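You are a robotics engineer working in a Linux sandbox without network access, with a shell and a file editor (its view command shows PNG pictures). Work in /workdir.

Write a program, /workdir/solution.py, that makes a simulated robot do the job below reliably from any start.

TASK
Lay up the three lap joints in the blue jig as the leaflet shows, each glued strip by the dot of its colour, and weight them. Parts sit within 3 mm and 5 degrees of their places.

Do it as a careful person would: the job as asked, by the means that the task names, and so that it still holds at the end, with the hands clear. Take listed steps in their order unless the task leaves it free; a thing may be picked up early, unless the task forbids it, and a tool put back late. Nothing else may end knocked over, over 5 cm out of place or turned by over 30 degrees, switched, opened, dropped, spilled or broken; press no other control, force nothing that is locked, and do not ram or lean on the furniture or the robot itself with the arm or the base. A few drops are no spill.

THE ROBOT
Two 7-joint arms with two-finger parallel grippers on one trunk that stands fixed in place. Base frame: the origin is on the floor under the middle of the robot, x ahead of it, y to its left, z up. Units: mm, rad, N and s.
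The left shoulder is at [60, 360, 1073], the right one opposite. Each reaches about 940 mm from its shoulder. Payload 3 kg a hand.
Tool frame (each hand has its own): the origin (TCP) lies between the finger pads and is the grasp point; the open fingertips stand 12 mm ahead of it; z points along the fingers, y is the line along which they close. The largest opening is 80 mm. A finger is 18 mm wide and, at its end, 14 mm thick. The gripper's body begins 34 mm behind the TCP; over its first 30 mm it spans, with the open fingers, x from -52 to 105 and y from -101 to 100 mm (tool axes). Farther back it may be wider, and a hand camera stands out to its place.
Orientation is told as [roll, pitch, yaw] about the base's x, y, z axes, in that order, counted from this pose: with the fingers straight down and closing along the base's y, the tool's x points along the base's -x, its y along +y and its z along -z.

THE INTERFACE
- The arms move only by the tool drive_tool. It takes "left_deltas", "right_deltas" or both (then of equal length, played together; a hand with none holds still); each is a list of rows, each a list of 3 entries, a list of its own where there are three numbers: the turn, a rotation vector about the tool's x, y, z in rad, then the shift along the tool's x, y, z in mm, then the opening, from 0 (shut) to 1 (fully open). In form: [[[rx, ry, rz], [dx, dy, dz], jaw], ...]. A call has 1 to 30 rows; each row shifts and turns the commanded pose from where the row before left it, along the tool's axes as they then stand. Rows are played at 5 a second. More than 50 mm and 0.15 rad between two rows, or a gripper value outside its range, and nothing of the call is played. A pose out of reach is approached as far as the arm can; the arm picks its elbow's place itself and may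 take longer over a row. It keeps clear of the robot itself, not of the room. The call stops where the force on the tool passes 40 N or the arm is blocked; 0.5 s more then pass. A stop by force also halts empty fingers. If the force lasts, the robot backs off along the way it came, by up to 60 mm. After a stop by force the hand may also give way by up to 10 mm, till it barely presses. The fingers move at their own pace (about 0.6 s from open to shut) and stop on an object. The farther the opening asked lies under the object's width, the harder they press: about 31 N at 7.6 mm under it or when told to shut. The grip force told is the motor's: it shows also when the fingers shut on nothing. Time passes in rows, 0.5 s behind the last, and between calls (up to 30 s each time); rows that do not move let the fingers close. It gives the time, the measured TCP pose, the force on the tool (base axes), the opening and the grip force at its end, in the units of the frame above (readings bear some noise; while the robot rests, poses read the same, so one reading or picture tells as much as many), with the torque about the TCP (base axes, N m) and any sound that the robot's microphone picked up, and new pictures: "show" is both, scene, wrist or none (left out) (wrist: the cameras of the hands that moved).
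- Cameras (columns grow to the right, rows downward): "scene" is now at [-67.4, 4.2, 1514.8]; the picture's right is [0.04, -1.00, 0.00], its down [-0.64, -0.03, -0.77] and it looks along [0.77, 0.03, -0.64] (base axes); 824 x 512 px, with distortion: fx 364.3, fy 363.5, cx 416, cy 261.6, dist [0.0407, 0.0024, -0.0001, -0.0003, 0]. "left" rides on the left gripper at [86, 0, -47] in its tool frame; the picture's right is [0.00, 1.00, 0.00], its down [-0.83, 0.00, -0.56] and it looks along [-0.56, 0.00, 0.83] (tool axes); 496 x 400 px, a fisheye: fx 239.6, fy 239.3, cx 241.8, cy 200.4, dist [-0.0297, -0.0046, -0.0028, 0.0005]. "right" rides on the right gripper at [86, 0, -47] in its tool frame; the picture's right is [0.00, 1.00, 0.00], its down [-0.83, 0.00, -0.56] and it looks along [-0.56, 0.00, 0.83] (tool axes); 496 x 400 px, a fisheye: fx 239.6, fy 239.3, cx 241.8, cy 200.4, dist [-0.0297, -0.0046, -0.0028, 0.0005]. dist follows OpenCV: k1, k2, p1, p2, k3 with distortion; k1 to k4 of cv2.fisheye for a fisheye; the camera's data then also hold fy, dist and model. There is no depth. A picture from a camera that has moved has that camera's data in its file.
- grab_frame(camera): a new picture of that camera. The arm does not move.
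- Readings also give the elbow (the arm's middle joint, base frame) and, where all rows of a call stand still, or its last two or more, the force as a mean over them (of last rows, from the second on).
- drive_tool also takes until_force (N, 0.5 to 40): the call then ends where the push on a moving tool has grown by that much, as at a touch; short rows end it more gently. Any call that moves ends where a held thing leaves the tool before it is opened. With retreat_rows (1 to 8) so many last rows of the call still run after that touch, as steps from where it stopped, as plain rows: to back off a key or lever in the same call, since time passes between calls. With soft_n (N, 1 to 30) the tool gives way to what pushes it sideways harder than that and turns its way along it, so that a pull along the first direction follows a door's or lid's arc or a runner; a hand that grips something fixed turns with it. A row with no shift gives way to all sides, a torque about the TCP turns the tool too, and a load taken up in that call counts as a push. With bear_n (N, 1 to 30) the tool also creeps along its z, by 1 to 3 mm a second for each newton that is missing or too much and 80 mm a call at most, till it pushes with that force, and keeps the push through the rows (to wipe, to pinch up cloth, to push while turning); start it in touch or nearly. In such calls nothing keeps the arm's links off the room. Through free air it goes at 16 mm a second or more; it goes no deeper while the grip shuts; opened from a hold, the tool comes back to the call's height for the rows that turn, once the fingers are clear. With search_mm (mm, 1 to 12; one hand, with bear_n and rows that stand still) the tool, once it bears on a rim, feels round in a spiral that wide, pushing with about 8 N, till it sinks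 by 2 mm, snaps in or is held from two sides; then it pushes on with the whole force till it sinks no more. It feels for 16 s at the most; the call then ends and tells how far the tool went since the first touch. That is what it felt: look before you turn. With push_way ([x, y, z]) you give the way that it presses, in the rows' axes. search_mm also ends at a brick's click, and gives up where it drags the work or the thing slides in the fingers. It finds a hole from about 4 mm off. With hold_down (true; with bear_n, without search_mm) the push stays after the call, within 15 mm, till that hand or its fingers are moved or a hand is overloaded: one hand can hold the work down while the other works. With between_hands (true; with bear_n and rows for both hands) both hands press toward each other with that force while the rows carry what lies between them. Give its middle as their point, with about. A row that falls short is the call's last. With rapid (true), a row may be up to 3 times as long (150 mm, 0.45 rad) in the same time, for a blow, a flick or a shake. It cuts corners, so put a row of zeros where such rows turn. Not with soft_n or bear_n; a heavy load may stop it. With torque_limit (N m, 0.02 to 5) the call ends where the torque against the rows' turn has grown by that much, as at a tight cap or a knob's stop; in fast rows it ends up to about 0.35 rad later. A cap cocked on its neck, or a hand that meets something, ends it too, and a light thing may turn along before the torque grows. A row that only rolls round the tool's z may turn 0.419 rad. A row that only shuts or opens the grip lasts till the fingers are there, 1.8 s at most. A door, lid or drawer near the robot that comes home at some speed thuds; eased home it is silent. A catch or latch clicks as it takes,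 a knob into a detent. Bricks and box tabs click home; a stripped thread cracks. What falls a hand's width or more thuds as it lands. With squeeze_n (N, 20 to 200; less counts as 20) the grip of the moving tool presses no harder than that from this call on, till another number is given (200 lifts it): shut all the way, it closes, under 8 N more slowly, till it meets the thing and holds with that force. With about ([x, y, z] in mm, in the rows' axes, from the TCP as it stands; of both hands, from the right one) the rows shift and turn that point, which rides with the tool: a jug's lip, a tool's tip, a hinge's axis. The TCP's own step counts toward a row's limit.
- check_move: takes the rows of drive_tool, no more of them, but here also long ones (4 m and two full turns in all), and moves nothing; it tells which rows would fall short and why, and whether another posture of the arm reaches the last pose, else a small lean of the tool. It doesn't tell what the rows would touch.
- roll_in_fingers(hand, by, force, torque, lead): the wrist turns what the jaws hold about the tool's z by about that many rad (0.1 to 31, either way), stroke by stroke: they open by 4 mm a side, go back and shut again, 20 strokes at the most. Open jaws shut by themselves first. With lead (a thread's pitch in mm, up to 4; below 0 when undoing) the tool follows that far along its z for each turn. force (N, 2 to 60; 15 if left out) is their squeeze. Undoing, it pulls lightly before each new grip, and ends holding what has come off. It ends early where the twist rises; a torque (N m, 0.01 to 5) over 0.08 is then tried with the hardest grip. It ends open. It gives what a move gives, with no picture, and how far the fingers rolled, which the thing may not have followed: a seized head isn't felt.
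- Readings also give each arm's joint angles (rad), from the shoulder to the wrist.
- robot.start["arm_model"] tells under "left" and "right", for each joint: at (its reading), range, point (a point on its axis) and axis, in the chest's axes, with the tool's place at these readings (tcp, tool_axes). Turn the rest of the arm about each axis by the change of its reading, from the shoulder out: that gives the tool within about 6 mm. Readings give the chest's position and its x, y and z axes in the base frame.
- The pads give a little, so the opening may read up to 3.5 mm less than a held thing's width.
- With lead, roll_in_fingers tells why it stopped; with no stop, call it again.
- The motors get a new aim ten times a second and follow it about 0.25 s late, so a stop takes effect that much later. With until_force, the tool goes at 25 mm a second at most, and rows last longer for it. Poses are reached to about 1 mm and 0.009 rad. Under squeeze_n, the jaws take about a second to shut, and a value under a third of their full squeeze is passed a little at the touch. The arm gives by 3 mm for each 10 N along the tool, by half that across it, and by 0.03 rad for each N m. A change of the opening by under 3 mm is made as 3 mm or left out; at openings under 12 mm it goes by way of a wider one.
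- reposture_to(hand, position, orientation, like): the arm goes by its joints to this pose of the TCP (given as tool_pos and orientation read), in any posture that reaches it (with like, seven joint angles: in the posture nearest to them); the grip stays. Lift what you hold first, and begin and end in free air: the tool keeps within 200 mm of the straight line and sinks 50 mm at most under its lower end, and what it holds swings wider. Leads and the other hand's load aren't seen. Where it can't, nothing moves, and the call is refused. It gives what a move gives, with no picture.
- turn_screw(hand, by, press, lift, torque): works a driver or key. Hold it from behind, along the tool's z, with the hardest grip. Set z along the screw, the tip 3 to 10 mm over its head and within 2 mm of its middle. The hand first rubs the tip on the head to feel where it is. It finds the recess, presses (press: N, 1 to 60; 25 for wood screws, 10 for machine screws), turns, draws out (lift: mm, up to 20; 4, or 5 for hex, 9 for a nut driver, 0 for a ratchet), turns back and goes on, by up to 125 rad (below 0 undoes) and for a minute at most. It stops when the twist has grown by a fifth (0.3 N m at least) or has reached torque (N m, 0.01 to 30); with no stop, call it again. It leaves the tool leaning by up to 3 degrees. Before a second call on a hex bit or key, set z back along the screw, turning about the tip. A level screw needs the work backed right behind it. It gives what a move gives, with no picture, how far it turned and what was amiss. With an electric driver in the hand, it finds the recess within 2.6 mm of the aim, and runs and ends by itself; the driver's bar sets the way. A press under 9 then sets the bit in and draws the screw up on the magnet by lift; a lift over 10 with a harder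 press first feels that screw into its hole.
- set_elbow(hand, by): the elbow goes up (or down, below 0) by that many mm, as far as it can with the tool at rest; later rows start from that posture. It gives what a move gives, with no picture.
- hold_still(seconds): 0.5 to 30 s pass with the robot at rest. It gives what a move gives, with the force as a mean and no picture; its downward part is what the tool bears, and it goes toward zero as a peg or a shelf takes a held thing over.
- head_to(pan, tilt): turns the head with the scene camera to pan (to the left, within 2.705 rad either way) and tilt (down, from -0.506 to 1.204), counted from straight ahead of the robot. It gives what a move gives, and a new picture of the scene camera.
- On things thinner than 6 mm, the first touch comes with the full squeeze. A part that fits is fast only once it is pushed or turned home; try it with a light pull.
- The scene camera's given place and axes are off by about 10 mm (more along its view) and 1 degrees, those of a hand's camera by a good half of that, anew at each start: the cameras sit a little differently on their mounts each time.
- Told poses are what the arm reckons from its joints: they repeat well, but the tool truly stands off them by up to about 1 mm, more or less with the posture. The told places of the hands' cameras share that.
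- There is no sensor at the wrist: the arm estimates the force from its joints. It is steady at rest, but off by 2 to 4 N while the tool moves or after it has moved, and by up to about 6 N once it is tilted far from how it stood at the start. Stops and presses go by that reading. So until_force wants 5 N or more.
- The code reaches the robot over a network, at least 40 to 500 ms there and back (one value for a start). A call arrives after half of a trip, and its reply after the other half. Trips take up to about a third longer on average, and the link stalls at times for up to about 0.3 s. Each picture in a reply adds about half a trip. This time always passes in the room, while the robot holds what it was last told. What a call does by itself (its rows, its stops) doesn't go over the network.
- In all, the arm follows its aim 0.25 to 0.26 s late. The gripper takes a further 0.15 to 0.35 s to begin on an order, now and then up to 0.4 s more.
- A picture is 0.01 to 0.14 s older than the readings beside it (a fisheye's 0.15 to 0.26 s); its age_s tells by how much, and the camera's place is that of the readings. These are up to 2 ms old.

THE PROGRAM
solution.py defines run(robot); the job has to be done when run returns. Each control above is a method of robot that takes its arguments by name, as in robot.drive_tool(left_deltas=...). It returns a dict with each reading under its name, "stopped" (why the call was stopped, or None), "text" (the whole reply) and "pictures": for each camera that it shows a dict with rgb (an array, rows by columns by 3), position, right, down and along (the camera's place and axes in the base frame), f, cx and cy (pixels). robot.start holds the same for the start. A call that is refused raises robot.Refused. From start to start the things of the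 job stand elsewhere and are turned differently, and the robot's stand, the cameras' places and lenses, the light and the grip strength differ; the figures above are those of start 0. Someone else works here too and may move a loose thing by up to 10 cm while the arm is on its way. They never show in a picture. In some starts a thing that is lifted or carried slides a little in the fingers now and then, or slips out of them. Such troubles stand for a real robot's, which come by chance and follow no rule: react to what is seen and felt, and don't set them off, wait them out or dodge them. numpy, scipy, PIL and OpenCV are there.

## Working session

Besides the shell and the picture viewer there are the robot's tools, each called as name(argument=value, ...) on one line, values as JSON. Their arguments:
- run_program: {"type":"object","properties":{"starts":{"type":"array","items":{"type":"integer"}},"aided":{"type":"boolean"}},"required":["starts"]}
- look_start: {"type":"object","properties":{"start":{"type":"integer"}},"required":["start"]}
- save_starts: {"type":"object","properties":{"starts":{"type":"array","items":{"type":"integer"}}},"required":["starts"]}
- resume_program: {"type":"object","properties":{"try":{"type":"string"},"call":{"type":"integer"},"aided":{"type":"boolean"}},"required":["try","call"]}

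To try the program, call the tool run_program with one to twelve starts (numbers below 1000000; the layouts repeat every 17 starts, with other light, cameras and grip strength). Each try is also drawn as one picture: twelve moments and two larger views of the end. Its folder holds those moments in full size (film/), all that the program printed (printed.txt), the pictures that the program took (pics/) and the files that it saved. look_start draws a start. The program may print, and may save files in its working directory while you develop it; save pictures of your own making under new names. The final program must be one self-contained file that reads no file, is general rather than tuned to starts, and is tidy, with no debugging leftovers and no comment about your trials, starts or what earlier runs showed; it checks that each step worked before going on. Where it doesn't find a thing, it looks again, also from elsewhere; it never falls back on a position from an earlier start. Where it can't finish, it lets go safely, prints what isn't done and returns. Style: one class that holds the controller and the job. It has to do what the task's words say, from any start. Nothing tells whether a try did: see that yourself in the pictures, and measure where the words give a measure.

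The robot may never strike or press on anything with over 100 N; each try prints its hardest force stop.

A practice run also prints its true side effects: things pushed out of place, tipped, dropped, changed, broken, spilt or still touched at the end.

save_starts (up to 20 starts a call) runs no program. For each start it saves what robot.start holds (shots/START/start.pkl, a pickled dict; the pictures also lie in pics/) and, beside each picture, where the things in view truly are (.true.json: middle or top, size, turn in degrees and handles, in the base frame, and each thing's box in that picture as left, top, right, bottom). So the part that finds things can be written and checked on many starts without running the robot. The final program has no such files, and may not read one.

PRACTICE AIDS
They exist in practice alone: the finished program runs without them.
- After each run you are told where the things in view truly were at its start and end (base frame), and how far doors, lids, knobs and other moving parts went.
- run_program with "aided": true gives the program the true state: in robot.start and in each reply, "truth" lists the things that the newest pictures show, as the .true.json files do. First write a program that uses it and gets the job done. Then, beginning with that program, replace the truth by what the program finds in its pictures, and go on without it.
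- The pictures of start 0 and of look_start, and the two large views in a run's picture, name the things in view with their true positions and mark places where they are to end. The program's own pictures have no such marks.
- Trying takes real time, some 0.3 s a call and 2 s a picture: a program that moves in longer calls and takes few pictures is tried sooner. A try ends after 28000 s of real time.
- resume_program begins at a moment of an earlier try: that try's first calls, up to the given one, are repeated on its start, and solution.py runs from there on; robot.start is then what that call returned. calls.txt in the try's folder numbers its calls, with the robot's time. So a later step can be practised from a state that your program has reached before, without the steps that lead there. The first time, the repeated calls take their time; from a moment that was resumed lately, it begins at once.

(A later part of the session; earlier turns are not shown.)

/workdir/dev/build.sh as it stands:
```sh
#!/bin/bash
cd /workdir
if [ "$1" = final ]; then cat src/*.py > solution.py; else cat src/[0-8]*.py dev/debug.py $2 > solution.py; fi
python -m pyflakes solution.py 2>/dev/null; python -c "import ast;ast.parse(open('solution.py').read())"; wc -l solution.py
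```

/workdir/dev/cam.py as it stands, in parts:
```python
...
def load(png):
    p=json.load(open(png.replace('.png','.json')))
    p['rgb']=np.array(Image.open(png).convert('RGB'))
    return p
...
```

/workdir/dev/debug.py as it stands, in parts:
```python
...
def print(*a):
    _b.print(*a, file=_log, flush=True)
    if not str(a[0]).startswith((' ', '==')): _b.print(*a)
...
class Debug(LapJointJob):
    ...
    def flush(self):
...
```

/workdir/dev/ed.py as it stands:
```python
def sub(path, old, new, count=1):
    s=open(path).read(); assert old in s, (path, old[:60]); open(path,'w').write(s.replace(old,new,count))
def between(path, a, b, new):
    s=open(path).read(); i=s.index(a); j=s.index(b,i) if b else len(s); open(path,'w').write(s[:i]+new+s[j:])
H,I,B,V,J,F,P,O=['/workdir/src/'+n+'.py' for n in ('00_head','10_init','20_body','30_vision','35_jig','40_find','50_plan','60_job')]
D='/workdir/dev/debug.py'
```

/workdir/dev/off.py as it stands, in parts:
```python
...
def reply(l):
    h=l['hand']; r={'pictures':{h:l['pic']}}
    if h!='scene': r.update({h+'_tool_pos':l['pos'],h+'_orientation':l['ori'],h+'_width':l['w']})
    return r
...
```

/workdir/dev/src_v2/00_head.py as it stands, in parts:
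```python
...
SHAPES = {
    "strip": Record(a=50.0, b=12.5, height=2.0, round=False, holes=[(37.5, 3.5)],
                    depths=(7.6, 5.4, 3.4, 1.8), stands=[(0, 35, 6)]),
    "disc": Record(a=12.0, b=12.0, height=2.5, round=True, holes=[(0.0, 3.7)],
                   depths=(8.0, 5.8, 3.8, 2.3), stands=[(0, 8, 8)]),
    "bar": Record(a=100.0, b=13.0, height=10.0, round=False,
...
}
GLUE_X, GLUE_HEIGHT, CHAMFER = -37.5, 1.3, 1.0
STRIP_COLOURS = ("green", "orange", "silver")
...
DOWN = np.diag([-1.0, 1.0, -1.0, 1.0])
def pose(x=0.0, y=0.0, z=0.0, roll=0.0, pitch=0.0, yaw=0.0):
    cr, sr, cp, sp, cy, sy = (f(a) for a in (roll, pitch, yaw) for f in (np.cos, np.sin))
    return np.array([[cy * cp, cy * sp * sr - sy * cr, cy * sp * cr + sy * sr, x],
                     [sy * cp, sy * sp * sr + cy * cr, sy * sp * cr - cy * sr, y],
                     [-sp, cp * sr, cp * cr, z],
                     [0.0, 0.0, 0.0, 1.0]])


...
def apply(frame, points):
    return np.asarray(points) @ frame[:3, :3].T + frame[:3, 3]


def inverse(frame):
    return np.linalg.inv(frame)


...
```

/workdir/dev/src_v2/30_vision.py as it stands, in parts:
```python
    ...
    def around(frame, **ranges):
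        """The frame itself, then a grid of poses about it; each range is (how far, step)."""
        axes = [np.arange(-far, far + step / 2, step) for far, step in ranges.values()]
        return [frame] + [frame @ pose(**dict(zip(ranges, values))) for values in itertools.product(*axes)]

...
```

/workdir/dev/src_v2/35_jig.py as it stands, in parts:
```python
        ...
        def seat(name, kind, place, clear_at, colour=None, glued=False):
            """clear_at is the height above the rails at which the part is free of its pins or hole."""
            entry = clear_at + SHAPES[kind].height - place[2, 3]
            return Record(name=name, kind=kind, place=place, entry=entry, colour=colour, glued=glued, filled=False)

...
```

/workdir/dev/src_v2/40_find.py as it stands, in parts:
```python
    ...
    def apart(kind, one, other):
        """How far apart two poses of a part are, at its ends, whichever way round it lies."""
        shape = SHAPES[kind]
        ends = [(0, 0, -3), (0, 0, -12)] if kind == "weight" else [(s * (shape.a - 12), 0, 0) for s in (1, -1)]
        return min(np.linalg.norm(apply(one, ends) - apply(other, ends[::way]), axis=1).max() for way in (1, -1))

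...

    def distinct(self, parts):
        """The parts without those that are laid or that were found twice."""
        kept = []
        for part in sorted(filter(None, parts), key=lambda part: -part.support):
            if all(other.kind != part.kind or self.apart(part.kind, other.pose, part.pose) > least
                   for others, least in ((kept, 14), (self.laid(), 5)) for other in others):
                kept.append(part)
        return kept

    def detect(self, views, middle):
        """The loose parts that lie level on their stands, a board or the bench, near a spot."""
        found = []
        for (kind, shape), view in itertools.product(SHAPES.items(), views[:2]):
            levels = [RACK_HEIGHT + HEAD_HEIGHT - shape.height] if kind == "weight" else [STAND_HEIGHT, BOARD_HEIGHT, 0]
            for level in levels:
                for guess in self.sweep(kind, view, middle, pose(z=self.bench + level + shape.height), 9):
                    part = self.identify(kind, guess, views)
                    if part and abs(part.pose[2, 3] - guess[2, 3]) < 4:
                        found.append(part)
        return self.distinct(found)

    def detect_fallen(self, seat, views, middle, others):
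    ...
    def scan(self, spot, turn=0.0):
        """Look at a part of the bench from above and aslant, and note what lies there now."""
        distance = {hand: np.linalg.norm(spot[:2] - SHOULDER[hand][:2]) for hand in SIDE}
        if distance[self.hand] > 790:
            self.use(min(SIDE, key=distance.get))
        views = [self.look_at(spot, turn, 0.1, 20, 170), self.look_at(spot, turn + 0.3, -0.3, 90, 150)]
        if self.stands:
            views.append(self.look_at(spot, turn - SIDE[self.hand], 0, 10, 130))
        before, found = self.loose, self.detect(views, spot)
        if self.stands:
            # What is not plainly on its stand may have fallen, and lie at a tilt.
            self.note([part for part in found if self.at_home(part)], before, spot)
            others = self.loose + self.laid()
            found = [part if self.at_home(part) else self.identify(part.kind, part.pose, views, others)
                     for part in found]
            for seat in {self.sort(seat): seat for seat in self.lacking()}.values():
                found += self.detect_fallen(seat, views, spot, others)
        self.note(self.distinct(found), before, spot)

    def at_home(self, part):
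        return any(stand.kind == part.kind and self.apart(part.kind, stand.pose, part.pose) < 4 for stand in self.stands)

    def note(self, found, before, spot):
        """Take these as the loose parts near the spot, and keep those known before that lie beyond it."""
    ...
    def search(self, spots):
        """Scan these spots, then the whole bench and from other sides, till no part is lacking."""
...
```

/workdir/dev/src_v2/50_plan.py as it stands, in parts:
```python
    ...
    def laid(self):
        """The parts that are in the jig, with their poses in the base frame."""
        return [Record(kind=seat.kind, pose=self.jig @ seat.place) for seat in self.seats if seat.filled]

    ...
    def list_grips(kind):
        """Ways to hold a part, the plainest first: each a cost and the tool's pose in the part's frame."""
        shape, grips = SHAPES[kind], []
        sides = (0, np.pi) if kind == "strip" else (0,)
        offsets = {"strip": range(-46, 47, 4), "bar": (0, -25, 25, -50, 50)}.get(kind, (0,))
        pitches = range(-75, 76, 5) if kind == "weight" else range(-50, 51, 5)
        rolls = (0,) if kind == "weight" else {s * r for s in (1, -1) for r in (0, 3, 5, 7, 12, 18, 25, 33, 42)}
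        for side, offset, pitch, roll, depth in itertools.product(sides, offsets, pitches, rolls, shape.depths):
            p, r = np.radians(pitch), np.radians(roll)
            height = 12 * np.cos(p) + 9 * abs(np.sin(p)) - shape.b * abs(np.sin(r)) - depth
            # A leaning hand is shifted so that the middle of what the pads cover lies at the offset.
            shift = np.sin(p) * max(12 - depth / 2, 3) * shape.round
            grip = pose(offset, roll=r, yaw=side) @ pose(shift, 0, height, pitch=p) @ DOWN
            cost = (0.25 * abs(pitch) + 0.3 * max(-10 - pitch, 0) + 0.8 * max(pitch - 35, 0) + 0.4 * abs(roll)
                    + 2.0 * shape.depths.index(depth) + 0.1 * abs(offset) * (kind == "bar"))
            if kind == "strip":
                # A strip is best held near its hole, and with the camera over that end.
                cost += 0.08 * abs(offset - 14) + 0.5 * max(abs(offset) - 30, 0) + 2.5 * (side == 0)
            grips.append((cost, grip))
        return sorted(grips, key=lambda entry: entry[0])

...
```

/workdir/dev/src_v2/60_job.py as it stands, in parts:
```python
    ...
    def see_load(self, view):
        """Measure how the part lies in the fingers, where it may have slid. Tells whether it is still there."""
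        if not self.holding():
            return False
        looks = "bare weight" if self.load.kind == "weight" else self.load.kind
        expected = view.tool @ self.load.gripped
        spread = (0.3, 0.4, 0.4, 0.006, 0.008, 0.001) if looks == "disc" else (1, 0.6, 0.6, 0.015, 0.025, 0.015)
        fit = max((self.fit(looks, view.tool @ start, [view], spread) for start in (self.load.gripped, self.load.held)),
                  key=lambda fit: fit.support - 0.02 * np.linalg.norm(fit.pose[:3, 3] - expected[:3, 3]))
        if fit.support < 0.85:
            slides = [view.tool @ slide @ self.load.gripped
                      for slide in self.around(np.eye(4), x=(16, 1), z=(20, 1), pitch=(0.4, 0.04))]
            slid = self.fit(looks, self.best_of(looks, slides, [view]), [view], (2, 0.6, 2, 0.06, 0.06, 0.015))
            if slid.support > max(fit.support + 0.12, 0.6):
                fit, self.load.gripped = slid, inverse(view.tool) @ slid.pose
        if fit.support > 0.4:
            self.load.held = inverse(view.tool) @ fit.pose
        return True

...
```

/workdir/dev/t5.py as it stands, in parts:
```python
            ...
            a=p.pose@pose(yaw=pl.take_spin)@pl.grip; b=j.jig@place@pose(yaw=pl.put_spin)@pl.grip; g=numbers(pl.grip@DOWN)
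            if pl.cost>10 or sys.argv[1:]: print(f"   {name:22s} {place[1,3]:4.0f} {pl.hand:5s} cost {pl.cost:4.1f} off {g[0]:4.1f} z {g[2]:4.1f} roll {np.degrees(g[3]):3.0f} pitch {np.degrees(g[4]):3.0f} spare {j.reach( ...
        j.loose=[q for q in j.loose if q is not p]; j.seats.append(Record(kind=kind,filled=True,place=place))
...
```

```bash
cd /workdir && cat > dev/e1.py <<'EOF'
exec(open('/workdir/dev/ed.py').read())
sub(H,'stands=[(0, 8, 8)]','stands=[(0, 5.5, 5.5)]')
sub(H,'GLUE_X, GLUE_HEIGHT','DEPTH_COSTS = (0.0, 1.5, 12.0, 30.0)\nGLUE_X, GLUE_HEIGHT')
between(P,'        for side, offset, pitch, roll, depth in','            if kind == "strip":\n                # A strip is best','''        pad = np.array(list(itertools.product(np.linspace(-9, 9, 37), [0], np.linspace(-6, 12, 37))))
        for side, offset, pitch, roll, depth in itertools.product(sides, offsets, pitches, rolls, shape.depths):
            p, r = np.radians(pitch), np.radians(roll)
            lean = pose(z=12 * np.cos(p) + 9 * abs(np.sin(p)) - shape.b * abs(np.sin(r)) - depth, pitch=p) @ DOWN
            # The hand is shifted so that the middle of what its pads cover lies at the offset.
            x, _, z = apply(lean, pad).T
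            covered = (z < 0) & (z > -shape.height)
            grip = pose(offset, roll=r, yaw=side) @ pose(-x[covered].mean() if covered.any() else 0) @ lean
            cost = (0.25 * abs(pitch) + 0.3 * max(-10 - pitch, 0) + 0.8 * max(pitch - 35, 0) + 0.4 * abs(roll)
                    + DEPTH_COSTS[shape.depths.index(depth)] + 0.1 * abs(offset) * (kind == "bar"))
''')
sub('/workdir/dev/t5.py',"z {g[2]:4.1f} roll","depth {12*np.cos(g[4])+9*abs(np.sin(g[4]))-SHAPES[kind].b*abs(np.sin(g[3]))-g[2]:4.1f} roll")
EOF
python dev/e1.py; (python dev/t5.py 0 1 2 3 4 5 6 7 8 > /tmp/a.txt &  python dev/t5.py 9 10 11 12 13 14 15 16 > /tmp/b.txt; wait); cat /tmp/a.txt /tmp/b.txt | awk '/==|time|NONE/ || $0~/cost/ && substr($0,index($0,"cost")+5,4)+0>10.5'
```

```text
== layout 0 [859.14 125.28 830.63 | 0.0 -0.0 0.0]
   time 6.5
== layout 1 [887.17 -60.97 830.38 | 0.0 -0.0 -4.0]
   plain laminate strip     50 left  cost 11.9 off -3.2 depth  7.6 roll   0 pitch -10 spare  211   18 twist -0.52 -0.31
   time 3.5
== layout 2 [883.91 -219.40 829.74 | 0.0 -0.0 5.0]
   glued laminate strip     50 right cost 32.4 off  4.3 depth  5.3 roll  -6 pitch -25 spare    6  167 twist  0.18 -0.91
   glued copper strip        0 right cost 11.8 off  0.0 depth  7.6 roll   0 pitch -15 spare   22  140 twist  0.05 -0.95
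   glued aluminium strip   -50 left  cost 13.2 off  7.2 depth  7.6 roll   0 pitch  20 spare   29   24 twist -0.38 -1.52
   time 12.1
== layout 3 [884.60 -178.34 829.49 | 0.0 -0.0 4.0]
   glued laminate strip     50 left  cost 13.6 off 31.5 depth  5.4 roll   3 pitch -10 spare  153   10 twist -0.73 -0.27
   plain aluminium strip   -50 left  cost 12.3 off  0.0 depth  7.6 roll   0 pitch -15 spare   83   25 twist -0.71 -0.11
   time 4.8
== layout 4 [934.01 -150.42 830.19 | 0.0 -0.0 -3.0]
   glued laminate strip     50 left  cost 21.2 off 32.0 depth  7.6 roll   0 pitch  35 spare  146    8 twist  2.31  2.61
   plain aluminium strip   -50 left  cost 14.8 off -3.2 depth  7.6 roll   0 pitch -10 spare   82    8 twist -0.64 -0.17
   time 8.2
== layout 5 [916.23 155.39 829.76 | 0.0 -0.0 -2.0]
   spacer disc              50 right cost 13.7 off  2.1 depth  5.8 roll   3 pitch  20 spare   65   23 twist  0.80 -2.65
   plain laminate strip     50 left  cost 16.5 off 11.8 depth  7.6 roll   0 pitch  30 spare  184   11 twist  2.38  2.63
   time 9.4
== layout 6 [872.40 -111.09 829.89 | 0.0 -0.0 3.0]
   time 2.4
== layout 7 [877.60 52.48 830.60 | 0.0 -0.0 0.0]
   time 3.5
== layout 8 [857.17 -47.48 828.70 | 0.0 -0.0 -6.0]
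   time 2.4
== layout 9 [887.91 -20.88 829.13 | 0.0 -0.0 -3.0]
   plain copper strip        0 right cost 13.9 off 19.5 depth  5.4 roll  -3 pitch -10 spare    6  148 twist  0.32  0.55
   time 7.8
== layout 10 [931.80 -13.84 829.43 | 0.0 -0.0 3.0]
   spacer disc              50 right cost 13.1 off -0.7 depth  5.8 roll  -3 pitch  -5 spare   98    6 twist  0.12  0.39
   plain laminate strip     50 left  cost 16.3 off 11.8 depth  7.6 roll   0 pitch  30 spare  155   11 twist  2.22  2.63
   time 9.0
== layout 11 [862.39 96.51 830.58 | 0.0 -0.0 -7.0]
   time 3.5
== layout 12 [943.63 -20.81 830.04 | 0.0 -0.0 2.0]
   plain laminate strip     50 left  cost 24.5 off 12.4 depth  5.3 roll  -6 pitch  30 spare  157    5 twist  2.39  2.66
   plain copper strip        0 left  cost 10.9 off -3.2 depth  7.6 roll   0 pitch -10 spare   78   18 twist -0.61 -0.31
   time 9.9
== layout 13 [912.17 98.73 829.98 | 0.0 -0.0 8.0]
   glued aluminium strip   -50 left  cost 21.9 off  5.3 depth  3.4 roll   7 pitch   5 spare   50  102 twist -0.55 -0.29
   plain laminate strip     50 left  cost 24.5 off 12.4 depth  5.3 roll  -6 pitch  30 spare  170    5 twist  2.37  2.66
   plain copper strip        0 left  cost 10.9 off -3.2 depth  7.6 roll   0 pitch -10 spare   92   18 twist -0.63 -0.31
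   time 10.7
== layout 14 [863.60 -84.82 830.11 | 0.0 -0.0 3.0]
   time 2.3
== layout 15 [870.58 -21.60 830.25 | 0.0 -0.0 7.0]
   time 2.5
== layout 16 [914.02 140.16 830.72 | 0.0 -0.0 0.0]
   plain laminate strip     50 right cost 15.0 off 20.3 depth  5.4 roll  -3 pitch -15 spare   11   29 twist  0.18  0.49
   plain copper strip        0 left  cost 11.9 off -3.2 depth  7.6 roll   0 pitch -10 spare  124   18 twist -0.60 -0.31
   time 7.6
```

```bash
cd /workdir && cat > dev/e1.py <<'EOF'
exec(open('/workdir/dev/ed.py').read())
between(F,'    def distinct(self, parts):','    def detect(self','''    def same(self, part, other, least, views):
        """Whether two finds are one part, be it taken to lie at two heights along a line of sight."""
        place = part.pose[:3, 3]
        rays = [place - view.eye[:3, 3] for view in views]
        moved = [pose(*ray * (other.pose[2, 3] - place[2]) / ray[2]) @ part.pose for ray in rays]
        return part.kind == other.kind and (self.apart(part.kind, part.pose, other.pose) < least
                                            or any(self.apart(part.kind, frame, other.pose) < 5 for frame in moved))

    def distinct(self, parts, views=()):
        """The parts without those that are laid or that were found twice."""
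        kept = []
        for part in sorted(filter(None, parts), key=lambda part: -part.support - self.at_home(part)):
            if not any(self.same(part, other, least, views)
                       for others, least in ((kept, 14), (self.laid(), 5)) for other in others):
                kept.append(part)
        return kept

''')
sub(F,'        return self.distinct(found)\n','        return self.distinct(found, views)\n')
sub(F,'self.note(self.distinct(found), before, spot)','self.note(self.distinct(found, views), before, spot)')
sub(O,'''            slides = [view.tool @ slide @ self.load.gripped
                      for slide in self.around(np.eye(4), x=(16, 1), z=(20, 1), pitch=(0.4, 0.04))]
''','''            pivot = pose(z=np.clip(self.load.gripped[2, 3], 0, 12))
            along = 4 if SHAPES[self.load.kind].round else 16
            slides = [view.tool @ slide @ inverse(pivot) @ self.load.gripped
                      for slide in self.around(pivot, x=(along, 1), z=(20, 1), pitch=(0.48, 0.04))]
''')
EOF
python dev/e1.py
cat > dev/drop.py <<'EOF'


# ---- practice-only: let parts go on the way, to try the recovery
class DropRobot:
    def __init__(self, robot): self._r = robot; self.armed = None
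    def __getattr__(self, n): return getattr(self._r, n)
    def drive_tool(self, **kw):
        job = self.job; key = job.hand + '_deltas'; rows = kw[key]
        if self.armed and job.load and job.stage == self.armed[0] and len(rows) > 3 and rows[0][2] == 0:
            k = int(self.armed[1] * len(rows)); self.armed = None
            wide = (2 * SHAPES[job.load.kind].b + 5) / 80; still = [[0, 0, 0], [0, 0, 0], 0]
            rows = [list(r) for r in rows] + [list(still) for _ in range(6)]
            rows = rows[:min(k + 6, 30)]
            for r in rows[k:k + 3]: r[2] = wide
            self._r.drive_tool(**{key: rows})
            r = dict(self._r.drive_tool(**{key: [still]})); r['stopped'] = 'DROPPED (practice)'
            return r
        return self._r.drive_tool(**kw)
class Dropper(Debug):
    stage = None
    def lay(self, seat):
        name = seat.name.split()[0]
        self.robot.armed = (self.rng.choice(['lift', 'carry'], p=[.2, .8]), self.rng.random()) if self.rng.random() < CHANCE[name] else None
        self.seat = seat
        return super().lay(seat)
    def take(self, plan):
        self.stage = 'lift'; r = super().take(plan); self.stage = None; return r
    def approach(self, seat, spin):
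        self.stage = 'carry'; r = super().approach(seat, spin); self.stage = None; return r
    def scan(self, spot, turn=0.0):
        self.seen = {}; super().scan(spot, turn)
        if not self.stands: return
        homes = [(s.kind, apply(s.pose, (0, 0, -SHAPES[s.kind].height / 2))) for s in self.stands + self.laid()]
        for t in self.seen.values():
            k = t['name'].split()[-1]
            if k in SHAPES and not any(k == q and np.linalg.norm(c - t['centre']) < 4 for q, c in homes):
                print('      TRUE', t['name'], t['centre'], 'yaw', t['yaw'], 'tilt', t['tilt'], t['foot_top_z'], 'in jig', apply(inverse(self.jig), t['centre']).round())
    def look(self):
        v = super().look()
        for t in self.reply.get('truth') or (): getattr(self, 'seen', {})[t['name'], tuple(t['centre'])] = t
        return v
def run(robot):
    r = DropRobot(robot); job = r.job = Dropper(r)
    job.rng = np.random.default_rng(int(np.asarray(robot.start['pictures']['scene']['rgb']).sum()) + SEED)
    try:
        job.run()
    except Exception:
        print(_tb.format_exc())
    job.flush()
SEED = 0
CHANCE = dict(glued=.5, disc=.5, plain=.5, guide=.7, weight=.5)
EOF
dev/build.sh dev dev/drop.py
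```

```text
1456 solution.py
```

run_program(starts=[0,1,6,7], aided=true)

```text
start 0: the program ran to its end; ended at 160 s after 53 calls; force stops 0; side effects: none; picture: runs/015_start0/film.png
truly, at the start (base frame, mm): bonding jig middle [710.0, 50.0, 864.0], turned -90.0 degrees; glued aluminium strip middle [789.0, 281.0, 847.0], turned -88.0 degrees; spacer disc middle [723.0, -200.0, 847.0], turned -98.0 degrees; plain aluminium strip middle [786.0, 401.0, 847.0], turned -88.0 degrees; plunger weight middle [789.0, -209.0, 873.0], turned -98.0 degrees; glued copper strip middle [670.0, 397.0, 847.0], turned -88.0 degrees; spacer disc middle [716.0, -254.0, 847.0], turned -98.0 degrees; plain copper strip middle [731.0, 279.0, 847.0], turned -88.0 degrees; plunger weight middle [781.0, -263.0, 873.0], turned -98.0 degrees; glued laminate strip middle [728.0, 399.0, 847.0], turned -88.0 degrees; spacer disc middle [708.0, -309.0, 847.0], turned -98.0 degrees; plain laminate strip middle [673.0, 277.0, 847.0], turned -88.0 degrees; plunger weight middle [773.0, -318.0, 873.0], turned -98.0 degrees; guide bar middle [656.0, -246.0, 851.0], turned -98.0 degrees; parts board middle [723.0, 339.0, 838.0], turned -88.0 degrees; parts board middle [712.0, -254.0, 853.0], turned -98.0 degrees
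truly, at the end (base frame, mm): bonding jig middle [710.0, 50.0, 864.0], turned -90.0 degrees; glued aluminium strip middle [789.0, 281.0, 847.0], turned -88.0 degrees; spacer disc middle [723.0, -200.0, 847.0], turned -98.0 degrees; plain aluminium strip middle [786.0, 401.0, 847.0], turned -88.0 degrees; plunger weight middle [789.0, -209.0, 873.0], turned -98.0 degrees; glued copper strip middle [670.0, 397.0, 847.0], turned -88.0 degrees; spacer disc middle [716.0, -254.0, 847.0], turned -98.0 degrees; plain copper strip middle [731.0, 279.0, 847.0], turned -88.0 degrees; plunger weight middle [781.0, -263.0, 873.0], turned -98.0 degrees; glued laminate strip middle [763.0, 274.0, 839.0], turned -96.0 degrees; spacer disc middle [708.0, -309.0, 847.0], turned -98.0 degrees; plain laminate strip middle [673.0, 277.0, 847.0], turned -88.0 degrees; plunger weight middle [773.0, -318.0, 873.0], turned -98.0 degrees; guide bar middle [656.0, -246.0, 851.0], turned -98.0 degrees; small dumbbell middle [675.0, -549.0, 875.0], turned -90.0 degrees; small dumbbell middle [675.0, -603.0, 875.0], turned -90.0 degrees
Stopped: no part for the glued green strip is in sight and in reach.
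Not done: glued green strip, glued orange strip, glued silver strip, disc of the green joint, disc of the orange joint, disc of the silver joint, plain green strip, plain orange strip, plain silver strip, guide bar, weight on the green joint, weight on the orange joint, weight on the silver joint

start 1: the program ran to its end; ended at 562 s after 122 calls; force stops 0; side effects: none; picture: runs/015_start1/film.png
truly, at the start (base frame, mm): bonding jig middle [710.0, 0.0, 864.0], turned -90.0 degrees; glued aluminium strip middle [771.0, 260.0, 847.0], turned -82.0 degrees; spacer disc middle [737.0, -214.0, 847.0], turned -91.0 degrees; plain aluminium strip middle [754.0, 379.0, 847.0], turned -82.0 degrees; plunger weight middle [803.0, -215.0, 873.0], turned -91.0 degrees; glued copper strip middle [640.0, 363.0, 847.0], turned -82.0 degrees; spacer disc middle [736.0, -269.0, 847.0], turned -91.0 degrees; plain copper strip middle [714.0, 252.0, 847.0], turned -82.0 degrees; plunger weight middle [802.0, -270.0, 873.0], turned -91.0 degrees; glued laminate strip middle [697.0, 371.0, 847.0], turned -82.0 degrees; spacer disc middle [735.0, -324.0, 847.0], turned -91.0 degrees; plain laminate strip middle [656.0, 244.0, 847.0], turned -82.0 degrees; plunger weight middle [801.0, -325.0, 873.0], turned -91.0 degrees; guide bar middle [676.0, -268.0, 851.0], turned -91.0 degrees; parts board middle [699.0, 311.0, 838.0], turned -82.0 degrees; parts board middle [732.0, -269.0, 853.0], turned -91.0 degrees
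truly, at the end (base frame, mm): bonding jig middle [710.0, 0.0, 864.0], turned -90.0 degrees; glued aluminium strip middle [781.0, 257.0, 850.0], turned -80.0 degrees; spacer disc middle [737.0, -214.0, 847.0], turned -91.0 degrees; plain aluminium strip middle [779.0, 376.0, 847.0], turned -81.0 degrees; plunger weight middle [803.0, -215.0, 873.0], turned -91.0 degrees; glued copper strip middle [664.0, 358.0, 847.0], turned -81.0 degrees; spacer disc middle [736.0, -269.0, 847.0], turned -91.0 degrees; plain copper strip middle [717.0, 250.0, 839.0], turned -87.0 degrees; plunger weight middle [802.0, -270.0, 873.0], turned -91.0 degrees; glued laminate strip middle [777.0, 262.0, 850.0], turned -80.0 degrees; spacer disc middle [735.0, -324.0, 847.0], turned -91.0 degrees; plain laminate strip middle [681.0, 239.0, 847.0], turned -82.0 degrees; plunger weight middle [801.0, -325.0, 873.0], turned -91.0 degrees; guide bar middle [676.0, -268.0, 851.0], turned -91.0 degrees; small dumbbell middle [675.0, -599.0, 875.0], turned -90.0 degrees; small dumbbell middle [675.0, -653.0, 875.0], turned -90.0 degrees
truly, parts that move: second island drawer slides from 0 (shut) to 360 (open) mm: 0 at the start, 0 to 0 on the way, 0 at the end
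Stopped: no part for the glued green strip is in sight and in reach.
Not done: glued green strip, glued orange strip, glued silver strip, disc of the green joint, disc of the orange joint, disc of the silver joint, plain green strip, plain orange strip, plain silver strip, guide bar, weight on the green joint, weight on the orange joint, weight on the silver joint

start 6: the program ran to its end; ended at 497 s after 229 calls; force stops 0; side effects: none; picture: runs/015_start6/film.png
truly, at the start (base frame, mm): bonding jig middle [710.0, -50.0, 864.0], turned -90.0 degrees; glued aluminium strip middle [743.0, 158.0, 847.0], turned -106.0 degrees; spacer disc middle [684.0, -306.0, 847.0], turned -89.0 degrees; plain aluminium strip middle [775.0, 273.0, 847.0], turned -106.0 degrees; plunger weight middle [750.0, -306.0, 873.0], turned -89.0 degrees; glued copper strip middle [664.0, 305.0, 847.0], turned -106.0 degrees; spacer disc middle [684.0, -361.0, 847.0], turned -89.0 degrees; plain copper strip middle [687.0, 174.0, 847.0], turned -106.0 degrees; plunger weight middle [750.0, -361.0, 873.0], turned -89.0 degrees; glued laminate strip middle [720.0, 289.0, 847.0], turned -106.0 degrees; spacer disc middle [685.0, -416.0, 847.0], turned -89.0 degrees; plain laminate strip middle [631.0, 189.0, 847.0], turned -106.0 degrees; plunger weight middle [751.0, -416.0, 873.0], turned -89.0 degrees; guide bar middle [624.0, -362.0, 851.0], turned -89.0 degrees; parts board middle [680.0, -361.0, 853.0], turned -89.0 degrees; parts board middle [697.0, 233.0, 838.0], turned -106.0 degrees
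truly, at the end (base frame, mm): bonding jig middle [710.0, -50.0, 864.0], turned -90.0 degrees; glued aluminium strip middle [660.0, -6.0, 855.0], turned -90.0 degrees; spacer disc middle [710.0, -132.0, 855.0], turned 41.0 degrees; plain aluminium strip middle [775.0, 273.0, 847.0], turned -106.0 degrees; plunger weight middle [750.0, -306.0, 873.0], turned -89.0 degrees; glued copper strip middle [710.0, -6.0, 855.0], turned -90.0 degrees; spacer disc middle [660.0, -132.0, 855.0], turned -16.0 degrees; plain copper strip middle [670.0, 180.0, 843.0], turned -106.0 degrees; plunger weight middle [750.0, -361.0, 873.0], turned -89.0 degrees; glued laminate strip middle [760.0, -6.0, 855.0], turned -90.0 degrees; plain laminate strip middle [760.0, -94.0, 858.0], turned -90.0 degrees; plunger weight middle [751.0, -416.0, 873.0], turned -89.0 degrees; guide bar middle [624.0, -362.0, 851.0], turned -89.0 degrees; small dumbbell middle [675.0, -649.0, 875.0], turned -90.0 degrees; parts board middle [680.0, -361.0, 853.0], turned -89.0 degrees; small dumbbell middle [675.0, -703.0, 875.0], turned -90.0 degrees
truly, parts that move: second island drawer slides from 0 (shut) to 360 (open) mm: 0 at the start, 0 to 0 on the way, 0 at the end
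Stopped: no part for the plain orange strip is in sight and in reach.
Not done: plain orange strip, plain silver strip, guide bar, weight on the green joint, weight on the orange joint, weight on the silver joint

start 7: the program ran to its end; ended at 987 s after 365 calls; force stops 0; side effects: none; picture: runs/015_start7/film.png
truly, at the start (base frame, mm): bonding jig middle [710.0, 0.0, 864.0], turned -90.0 degrees; glued aluminium strip middle [767.0, 233.0, 847.0], turned -98.0 degrees; spacer disc middle [691.0, -235.0, 847.0], turned -95.0 degrees; plain aluminium strip middle [783.0, 351.0, 847.0], turned -98.0 degrees; plunger weight middle [757.0, -241.0, 873.0], turned -95.0 degrees; glued copper strip middle [668.0, 367.0, 847.0], turned -98.0 degrees; spacer disc middle [686.0, -290.0, 847.0], turned -95.0 degrees; plain copper strip middle [709.0, 241.0, 847.0], turned -98.0 degrees; plunger weight middle [752.0, -295.0, 873.0], turned -95.0 degrees; glued laminate strip middle [725.0, 359.0, 847.0], turned -98.0 degrees; spacer disc middle [682.0, -345.0, 847.0], turned -95.0 degrees; plain laminate strip middle [652.0, 248.0, 847.0], turned -98.0 degrees; plunger weight middle [747.0, -350.0, 873.0], turned -95.0 degrees; guide bar middle [626.0, -285.0, 851.0], turned -95.0 degrees; parts board middle [682.0, -290.0, 853.0], turned -95.0 degrees; parts board middle [711.0, 301.0, 838.0], turned -98.0 degrees
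truly, at the end (base frame, mm): bonding jig middle [710.0, 0.0, 864.0], turned -90.0 degrees; glued aluminium strip middle [660.0, 44.0, 855.0], turned -90.0 degrees; spacer disc middle [759.0, -81.0, 855.0], turned 39.0 degrees; plain aluminium strip middle [660.0, -43.0, 858.0], turned -90.0 degrees; plunger weight middle [757.0, -241.0, 873.0], turned -95.0 degrees; glued copper strip middle [710.0, 44.0, 855.0], turned -90.0 degrees; plain copper strip middle [710.0, -43.0, 858.0], turned -90.0 degrees; plunger weight middle [752.0, -295.0, 873.0], turned -95.0 degrees; glued laminate strip middle [761.0, 43.0, 855.0], turned -90.0 degrees; plain laminate strip middle [760.0, -44.0, 858.0], turned -90.0 degrees; plunger weight middle [748.0, -350.0, 873.0], turned -95.0 degrees; guide bar middle [676.0, -138.0, 835.0], turned 180.0 degrees; small dumbbell middle [675.0, -599.0, 875.0], turned -90.0 degrees; small dumbbell middle [675.0, -653.0, 875.0], turned -90.0 degrees; small dumbbell middle [675.0, -707.0, 875.0], turned -90.0 degrees; ageing tube middle [754.0, -599.0, 888.0], turned -90.0 degrees
truly, parts that move: second island drawer slides from 0 (shut) to 360 (open) mm: 0 at the start, 0 to 0 on the way, 0 at the end
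Stopped: no part for the guide bar is in sight and in reach.
Not done: guide bar, weight on the green joint, weight on the orange joint, weight on the silver joint
```

```bash
cd /workdir; cat > dev/drops.py <<'EOF'
import sys,re,glob,os
runs=[r for a in sys.argv[1:] for r in sorted(glob.glob(f'/workdir/runs/{a}*'),key=lambda r:int(r.split('start')[1]))]
for run in runs:
    print('##',os.path.basename(run))
    for sec in re.split(r'\n(?=== LAY)',open(f'{run}/log.txt').read())[1:]:
        if not re.search('DROPPED|FAILED|held thing|!!set|!!seek|!!insp|Stopped|Traceback|passed 40',sec): continue
        L=sec.split('\n'); print(L[0]); last=set()
        for l in L[1:]:
            s=l.strip()
            if 'DROPPED' in l or 'held thing' in l: print('  drop',s.split('miss')[0])
            elif s.startswith('TAKE'): print('  '+re.sub(r'(\.\d)\d',r'\1',s).replace('cost ','c'))
            elif s.startswith('detect'): print('  '+re.sub(r'(\.\d)\d',r'\1',s)[:100])
            elif s.startswith(('TRUE','strip ','disc ','bar ','weight ')):
                key=re.sub(r'\.\d+','',s)[:48]
                if key not in last: print('     '+re.sub(r'(\d\.\d)\d(?=[ \]])(?! (True|False))',r'\1',s).replace('.0,',',').replace('.0]',']'))
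                last.add(key)
            elif s.startswith('!!') and 'no plan' not in s: print('  '+s)
            elif 'no plan' in s and last: print('  '+s)
            elif 'NOT THERE' in l and 'force on the tool changed' not in l: print('  '+s[:200])
            elif s.startswith(('lies','sunk')): print('  '+s)
            elif l and not l.startswith(' ') and not l.startswith('Not done'): print('  '+l)
EOF
python dev/drops.py 015
```

```text
## 015_start0
== LAY glued green strip
  TAKE left c2.4 grip [14.0 0.0 4.4 | 0.0 -0.0 180.0] spins 0 0 part [727.2 399.1 848.3 | 0.0 0.0 91.3]
  drop t101.4 l [752.40 177.60 928.30 | -0.3 0.1 -89.8] 
  detect [744.8 244.0] v17 13.1s lacking ['glued green strip']
     TRUE glued laminate strip [763, 274, 839] yaw -96.0 tilt 0 [838, 841] in jig [-224.   52.  -15.]
  detect [727.2 399.1] v20 13.5s lacking []
     strip green True [762.7 273.7 839.3 | 0.0 0.0 84.7] sup 0.88 True
  !!no plan direct 3.1s
  !!no plan aside 3.1s
  Stopped: no part for the glued green strip is in sight and in reach.
## 015_start1
== LAY glued green strip
  TAKE left c2.3 grip [14.0 0.0 4.4 | 0.0 -0.0 180.0] spins 0 0 part [696.8 371.4 848.4 | 0.0 0.0 98.3]
  drop t97.6 l [741.80 151.80 928.10 | 0.0 -0.0 -87.7] 
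  detect [728.3 217.7 ] v17 29.4s lacking ['glued silver strip']
     strip green True [777.9 265.1 851.3 | -4.0 2.8 98.5] sup 0.97 False
     strip orange True [674.9 423.2 843.4 | 44.1 -4.8 -168.3] sup 0.93 False
     strip silver False [777.2 28.4 842.0 | -58.0 -0.6 -91.6] sup 0.81 False
     strip green False [802.3 266.1 836.8 | 55.7 -1.5 99.8] sup 0.78 False
     strip silver False [714.2 36.7 843.0 | 43.1 -1.0 91.3] sup 0.77 False
     strip silver False [755.6 53.8 862.9 | 30.9 1.2 89.1] sup 0.76 False
     TRUE glued laminate strip [779, 265, 850] yaw -80.0 tilt 179 [847, 852] in jig [-264.   70.   -4.]
  detect [696.8 371.4] v20 27.3s lacking ['glued silver strip']
     strip green True [778.6 265.1 851.3 | 0.0 0.0 100.6] sup 1.00 True
     strip silver False [659.1 146.8 866.1 | 41.0 -2.3 2.7] sup 0.87 False
     strip silver False [759.5 264.4 846.3 | 59.2 -13.6 106.6] sup 0.87 False
     strip silver False [752.6 307.6 846.7 | 62.7 -2.4 99.6] sup 0.76 False
  detect [728.3 217.7 ] v23 29.2s lacking ['glued silver strip']
     strip green True [778.3 265.1 851.2 | 0.0 0.0 100.2] sup 0.98 True
     strip silver False [753.2 115.7 839.9 | 40.9 3.4 -3.8] sup 0.86 False
     strip silver False [667.4 124.1 847.8 | -43.0 6.2 -173.1] sup 0.85 False
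     strip silver False [667.0 115.0 839.5 | -41.5 -0.6 179.3] sup 0.83 False
     strip silver False [742.1 48.2 861.3 | -36.8 -0.1 -89.9] sup 0.79 False
     strip silver False [664.6 132.2 854.8 | -41.9 -1.1 179.1] sup 0.77 False
     strip silver False [761.3 35.0 847.1 | 38.7 0.4 90.2] sup 0.76 False
  detect [696.8 371.4] v26 28.4s lacking ['glued silver strip']
     strip green True [778.4 266.0 851.4 | 0.0 0.0 100.2] sup 0.99 True
     strip silver False [661.7 148.1 856.7 | 24.6 3.5 -7.5] sup 0.88 False
     strip green False [767.1 249.2 836.4 | -62.8 6.4 -77.7] sup 0.76 False
  detect [709.9 290.4] v29 27.6s lacking ['glued silver strip']
     strip green False [768.3 259.2 835.2 | -55.3 1.2 -80.2] sup 0.93 False
     strip silver False [753.6 259.3 855.5 | -52.8 17.6 -67.7] sup 0.81 False
     strip silver False [762.8 249.8 845.1 | -54.2 -1.9 -81.9] sup 0.79 False
     strip green False [805.4 271.2 835.6 | 53.2 0.0 100.9] sup 0.78 False
  detect [ 709.9 -289.5] v32 28.2s lacking ['glued silver strip']
     strip orange False [889.2 -211.6 855.2 | 38.0 10.9 72.8] sup 0.95 False
     strip silver False [676.1 -219.8 855.9 | 0.4 -1.4 89.1] sup 0.86 False
     strip silver False [740.8 -176.1 850.1 | 36.8 0.3 179] sup 0.76 False
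  detect [709.9   0.4] v35 33.5s lacking ['glued silver strip']
     strip silver False [745.3 200.9 833.7 | 30.9 -2.1 -168.8] sup 0.93 False
     strip silver False [676.4 -215.9 859.3 | 0.0 0.0 89.6] sup 0.89 True
  detect [679.9 450.4] v38 21.2s lacking ['glued silver strip']
     strip green False [758.7 260.8 849.2 | -69.5 15.4 -75.3] sup 0.81 False
     strip silver False [752.4 393.6 847.4 | 0.0 0.0 98.1] sup 0.78 True
  detect [679.9 150.4] v41 32.1s lacking ['glued silver strip']
     strip green True [779.9 265.8 849.9 | 0.0 0.0 100.5] sup 1.00 True
     strip silver False [775.5 -41.1 845.1 | -51.4 -1.0 -91.6] sup 0.87 False
     strip silver False [642.8 -9.5 862.6 | 42.0 -0.1 89.9] sup 0.80 False
     strip silver False [761.8 41.7 852.4 | 22.2 5.8 86.5] sup 0.79 False
     strip silver False [777.1 27.2 844.3 | 48.7 -1.8 91.4] sup 0.79 False
     strip silver False [723.5 24.7 845.9 | -59.5 -0.3 -90.2] sup 0.78 False
     strip silver False [755.8 -26.2 861.2 | -26.4 0.3 -89.9] sup 0.78 False
     strip silver False [723.3 -5.5 846.1 | -59.7 -1.4 -90.8] sup 0.78 False
  detect [ 679.9 -149.5] v44 28.7s lacking []
     strip silver False [786.4 -29.1 835.9 | 43.0 -0.3 90.8] sup 0.85 False
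     strip silver False [788.5 8.2 833.7 | 42.3 1.6 88.5] sup 0.85 False
     strip silver True [648.9 22.9 861.6 | -71.4 -4.7 -91.4] sup 0.84 False
     strip silver False [743.7 -49.9 863.6 | 50.9 -1.5 91.7] sup 0.83 False
     strip silver False [675.7 -317.1 855.2 | 3.5 -2.9 -91.6] sup 0.83 False
     strip silver False [726.6 -40.3 841.6 | -55.4 2.4 -88.2] sup 0.80 False
     strip silver False [641.9 -250.5 852.0 | 45.0 3.3 88.7] sup 0.78 False
     strip orange True [891.6 -223.7 855.2 | 28.3 0.4 83.6] sup 0.77 False
  !!no plan direct 7.2s
  TAKE left c13.1 grip [45.4 0.0 5.1 | 0.0 5.0 180.0] spins 0 0 part [779.9 265.8 849.9 | 0.0 0.0 100.5]
  TAKE FAILED
  detect [779.9 265.8] v49 20.5s lacking []
     strip orange True [663.4 358.0 847.8 | 0.0 0.0 99.2] sup 1.00 True
     strip orange False [716.8 250.1 839.9 | 0.0 0.0 -87.2] sup 1.00 True
     strip green False [680.7 239.4 847.9 | 0.0 0.0 -81.9] sup 0.99 True
     strip silver False [778.0 376.4 848.8 | 0.0 0.0 -80.7] sup 0.99 True
     strip green True [776.5 262.7 850.6 | -88.0 0.5 99.5] sup 0.94 False
     TRUE glued aluminium strip [781, 257, 850] yaw -80.0 tilt 90 [838, 863] in jig [-256.   72.   -4.]
     TRUE plain aluminium strip [779, 376, 847] yaw -81.0 tilt 0 [846, 848] in jig [-375.   70.   -7.]
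     TRUE glued copper strip [664, 358, 847] yaw -81.0 tilt 0 [846, 849] in jig [-358.  -45.   -7.]
     TRUE plain copper strip [717, 250, 839] yaw -87.0 tilt 0 [838, 840] in jig [-250.    8.  -15.]
     TRUE glued laminate strip [777, 262, 850] yaw -80.0 tilt 90 [838, 863] in jig [-261.   68.   -4.]
     TRUE plain laminate strip [681, 239, 847] yaw -82.0 tilt 0 [846, 848] in jig [-239.  -28.   -7.]
  !!no plan direct 3.5s
  !!no plan aside 3.4s
  Stopped: no part for the glued green strip is in sight and in reach.
## 015_start6
== LAY disc of the orange joint
  TAKE right c2.6 grip [0.0 0.0 4.0 | 0.0 -0.0 0.0] spins 324 180 part [683.8 -306.4 847.9 | 0.0 -0.0 -0.1]
  drop t228.4 r [692.10 -255.70 925.40 | 0.4 -0.0 1.1] 
  detect [ 689.6 -270.9] v45 7.4s lacking []
  TAKE right c2.6 grip [0.0 0.0 4.0 | 0.0 -0.0 0.0] spins 324 180 part [683.5 -306.5 847.9 | 0.0 -0.0 -3.4]
  sunk True -0.2 -0.2
  lies 0.1
== LAY plain green strip
  TAKE right c2.2 grip [14.0 0.0 4.4 | 0.0 -0.0 180.0] spins 0 0 part [630.5 188.7 847.4 | 0.0 -0.0 -105.9]
  drop t326.1 r [698.30 23.20 927.70 | 0.0 0.1 83.0] 
  detect [677.9  72.8] v64 15.6s lacking []
     strip green False [656.0 119.3 843.6 | 23.8 7.3 -73] sup 0.94 False
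     strip green False [741.0 -22.9 864.3 | -53.9 0.7 -88.2] sup 0.90 False
     strip green True [808.3 -9.6 818.7 | 44.9 -1.6 92.2] sup 0.82 False
     strip green False [767.5 -7.9 830.4 | -50.2 8.2 -83.2] sup 0.82 False
     strip green True [757.4 -5.9 842.8 | 50.5 2.5 88] sup 0.79 False
     TRUE plain laminate strip [656, 120, 844] yaw -73.0 tilt 151 [830, 858] in jig [-171.  -54.   -9.]
  !!no plan direct 2.3s
  !!no plan direct 2.2s
  TAKE right c38.2 grip [11.6 0.5 10.9 | 3.0 10.0 -179.5] spins 0 0 part [656.0 119.3 843.6 | 23.8 7.3 -73.0]
  TAKE FAILED
  detect [656.0 119.3] v69 22.5s lacking ['plain orange strip']
     strip green False [650.9 119.5 842.6 | 12.8 6.7 -78] sup 0.96 False
     strip orange True [703.2 -39.8 847.4 | 54.2 -2.6 93.1] sup 0.85 False
     strip green True [753.0 -4.6 848.9 | 44.5 5.0 84.7] sup 0.81 False
     strip green False [758.2 19.4 837.5 | 23.9 -4.2 91.6] sup 0.80 False
     TRUE plain copper strip [670, 180, 843] yaw -106.0 tilt 20 [838, 848] in jig [-231.  -40.  -10.]
     TRUE plain laminate strip [651, 120, 842] yaw -78.0 tilt 159 [830, 854] in jig [-171.  -59.  -11.]
  detect [656.0 119.3] v72 24.3s lacking []
     strip green False [651.2 119.6 841.9 | 16.1 7.0 -78.1] sup 0.96 False
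     strip orange True [703.7 -43.3 847.4 | 54.8 -0.8 92.6] sup 0.83 False
     strip green False [757.7 19.5 837.7 | 22.8 -3.1 90.3] sup 0.79 False
     strip orange False [704.1 -8.9 845.6 | -53.6 2.7 -87.6] sup 0.77 False
     strip green False [765.4 -11.9 837.6 | -49.6 0.5 -90.1] sup 0.76 False
  !!no plan direct 2.6s
  !!no plan direct 2.1s
  TAKE right c21.2 grip [10.0 0.8 7.0 | 7.0 -0.0 180.0] spins 0 0 part [651.2 119.6 841.9 | 16.1 7.0 -78.1]
  sunk True -0.3 -0.2
  lies 0.8
== LAY plain orange strip
  Stopped: no part for the plain orange strip is in sight and in reach.
## 015_start7
== LAY glued orange strip
  TAKE left c2.9 grip [14.0 0.0 4.4 | 0.0 -0.0 180.0] spins 0 0 part [667.0 368.0 848.5 | 0.0 0.0 82.3]
  drop t147.1 l [669.40 381.50 892.80 | 0.2 -0.4 -97.8] 
  detect [668.6 377.4] v24 14.5s lacking []
     strip orange True [644.6 372.0 839.9 | -0.8 0.6 84.1] sup 1.00 False
     TRUE glued copper strip [645, 371, 839] yaw -96.0 tilt 0 [838, 841] in jig [-371.  -65.  -15.]
  TAKE left c46.8 grip [49.1 -0.0 11.5 | 0.0 10.0 180.0] spins 0 0 part [644.6 372.0 840.3 | -0.8 0.6 84.1]
  sunk True -0.0 0.4
  lies 0.7
== LAY glued silver strip
  TAKE left c4.8 grip [14.0 0.0 4.4 | 0.0 -0.0 180.0] spins 0 0 part [766.9 232.8 847.6 | 0.0 -0.0 83.1]
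  drop t233.2 l [769.50 244.90 892.10 | 0.3 -0.0 -98.3] 
  detect [768.7 241.2] v36 20.9s lacking []
     strip silver False [785.0 350.2 847.5 | 0.4 0.5 -98] sup 0.96 False
     TRUE plain aluminium strip [785, 350, 847] yaw -98.0 tilt 0 [846, 848] in jig [-349.   75.   -7.]
  TAKE left c5.9 grip [2.0 0.0 4.4 | 0.0 -0.0 180.0] spins 0 0 part [767.5 231.1 847.9 | -1.3 0.2 81.6]
  sunk True 0.7 0.7
  lies 0.7
== LAY disc of the green joint
  TAKE right c3.2 grip [0.0 0.0 4.0 | 0.0 -0.0 0.0] spins 36 180 part [681.2 -345.0 848.1 | 0.0 -0.0 -0.1]
  drop t336.1 r [727.20 -189.90 926.80 | 0.0 0.1 67.5] 
  detect [ 713.4  -236.4] v49 11.0s lacking []
     disc None False [709.4 -299.0 840.7 | 0.7 2.2 1.1] sup 0.97 False
     strip silver False [706.9 -52.7 850.8 | 0.0 0.0 -90.4] sup 0.80 True
     strip silver False [785.0 350.2 847.5 | 0.4 0.5 -98] sup 0.96 False
     TRUE plain aluminium strip [785, 350, 847] yaw -98.0 tilt 0 [846, 848] in jig [-350.   75.   -7.]
     TRUE spacer disc [710, -299, 839] yaw -77.0 tilt 0 [838, 841] in jig [299.   0. -15.]
  TAKE right c2.6 grip [0.0 0.0 4.0 | 0.0 -0.0 0.0] spins 312 180 part [690.0 -235.2 848.9 | 0.0 0.0 4.8]
  sunk True 0.3 0.3
  lies 1.0
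== LAY disc of the silver joint
  TAKE right c41.3 grip [-2.7 0.0 11.6 | 0.0 15.0 0.0] spins 174 162 part [709.4 -299.0 840.7 | 0.7 2.2 1.1]
  TAKE FAILED
  detect [ 709.4 -299.0] v68 11.0s lacking []
     disc None False [709.4 -299.0 840.7 | 0.0 0.0 -0] sup 1.00 True
     strip silver False [706.9 -52.7 850.8 | 0.0 0.0 -90.4] sup 0.80 True
     strip silver False [785.0 350.2 847.5 | 0.4 0.5 -98] sup 0.96 False
     TRUE plain aluminium strip [785, 350, 847] yaw -98.0 tilt 0 [846, 848] in jig [-350.   74.   -7.]
     TRUE spacer disc [710, -299, 839] yaw -77.0 tilt 0 [838, 841] in jig [299.   2. -15.]
  TAKE right c48.1 grip [-2.2 0.0 11.0 | 0.0 10.0 0.0] spins 174 168 part [709.4 -299.0 840.7 | 0.0 0.0 -0.0]
  TAKE FAILED
  detect [ 709.4 -299.0] v72 11.0s lacking []
     disc None False [709.2 -299.1 841.1 | -1.3 1.2 -0.1] sup 0.95 False
  TAKE right c56.1 grip [-2.2 0.0 11.0 | 0.0 10.0 0.0] spins 174 168 part [709.2 -299.1 841.1 | -1.3 1.2 -0.1]
  TAKE FAILED
  detect [ 709.2 -299.1] v76 11.9s lacking []
     disc None False [709.3 -299.1 840.7 | 0.0 0.0 0] sup 0.98 True
     disc None False [705.7 -92.7 853.0 | 0.0 0.0 0] sup 0.84 True
  !!no plan direct 4.2s
  TAKE right c64.1 grip [-2.2 0.0 11.0 | 0.0 10.0 0.0] spins 174 168 part [709.3 -299.1 840.7 | 0.0 0.0 0.0]
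  TAKE FAILED
  detect [ 709.3 -299.1 ] v80 8.3s lacking []
     disc None False [709.3 -298.9 840.8 | 0.0 0.0 -0.1] sup 0.94 True
  !!no plan direct 4.5s
  TAKE right c72.1 grip [-2.2 0.0 11.0 | 0.0 10.0 0.0] spins 174 168 part [709.3 -298.9 840.8 | 0.0 0.0 -0.1]
  TAKE FAILED
  detect [ 709.3 -298.9] v84 8.2s lacking []
     disc None False [709.2 -299.1 841.1 | 0.0 0.0 0] sup 1.00 True
  !!no plan direct 4.1s
  TAKE right c80.1 grip [-2.2 0.0 11.0 | 0.0 10.0 0.0] spins 174 168 part [709.2 -299.1 841.1 | 0.0 0.0 0.0]
  TAKE FAILED
  detect [ 709.2 -299.1] v88 7.5s lacking []
     disc None False [709.7 -298.8 840.2 | 0.0 0.0 -0] sup 1.00 True
  !!no plan direct 4.1s
  TAKE right c62.7 grip [-0.8 0.0 12.5 | 0.0 30.0 0.0] spins 192 168 part [709.7 -298.8 840.2 | 0.0 0.0 -0.0]
  sunk True -1.7 -1.7
  lies 0.6
== LAY plain green strip
  TAKE right c12.5 grip [20.8 -0.0 6.7 | 0.0 -20.0 180.0] spins 0 0 part [653.2 248.2 847.6 | 0.0 -0.0 -98.5]
  drop t752.1 r [683.80 137.70 932.70 | 0.0 -20.3 83.9] 
  detect [674.6 170.8] v100 8.0s lacking []
     strip silver False [783.2 349.5 849.2 | 0.0 0.0 -98.6] sup 1.00 True
     disc None False [705.7 -92.7 853.0 | 0.0 0.0 0] sup 0.84 True
     strip silver False [706.9 -52.7 850.8 | 0.0 0.0 -90.4] sup 0.80 True
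     TRUE plain aluminium strip [785, 350, 847] yaw -98.0 tilt 0 [846, 848] in jig [-350.   75.   -7.]
  TAKE left c12.9 grip [11.2 0.0 6.7 | 0.0 20.0 180.0] spins 0 0 part [652.3 248.4 847.6 | 0.0 -0.0 -98.4]
  sunk True -0.3 0.1
  lies 1.1
== LAY guide bar
  TAKE right c1.6 grip [0.0 0.0 -2.0 | 0.0 -0.0 0.0] spins 0 0 part [625.5 -284.6 855.6 | 0.0 -0.0 85.2]
  drop t940.5 r [710.60 0.00 928.80 | -0.3 0.2 0.2] 
  detect [685.0 -85.3] v128 40.0s lacking []
     bar None False [877.8 -69.0 830.6 | 35.9 -0.9 90.8] sup 0.86 False
     bar None False [675.1 -137.4 838.0 | 4.7 0.3 -0.4] sup 0.82 False
     TRUE guide bar [676, -138, 835] yaw 180.0 tilt 0 [830, 840] in jig [138. -34. -19.]
  !!no plan direct 0.3s
  !!no plan direct 0.6s
  !!no plan aside 0.3s
  !!no plan aside 0.6s
  Stopped: no part for the guide bar is in sight and in reach.
```

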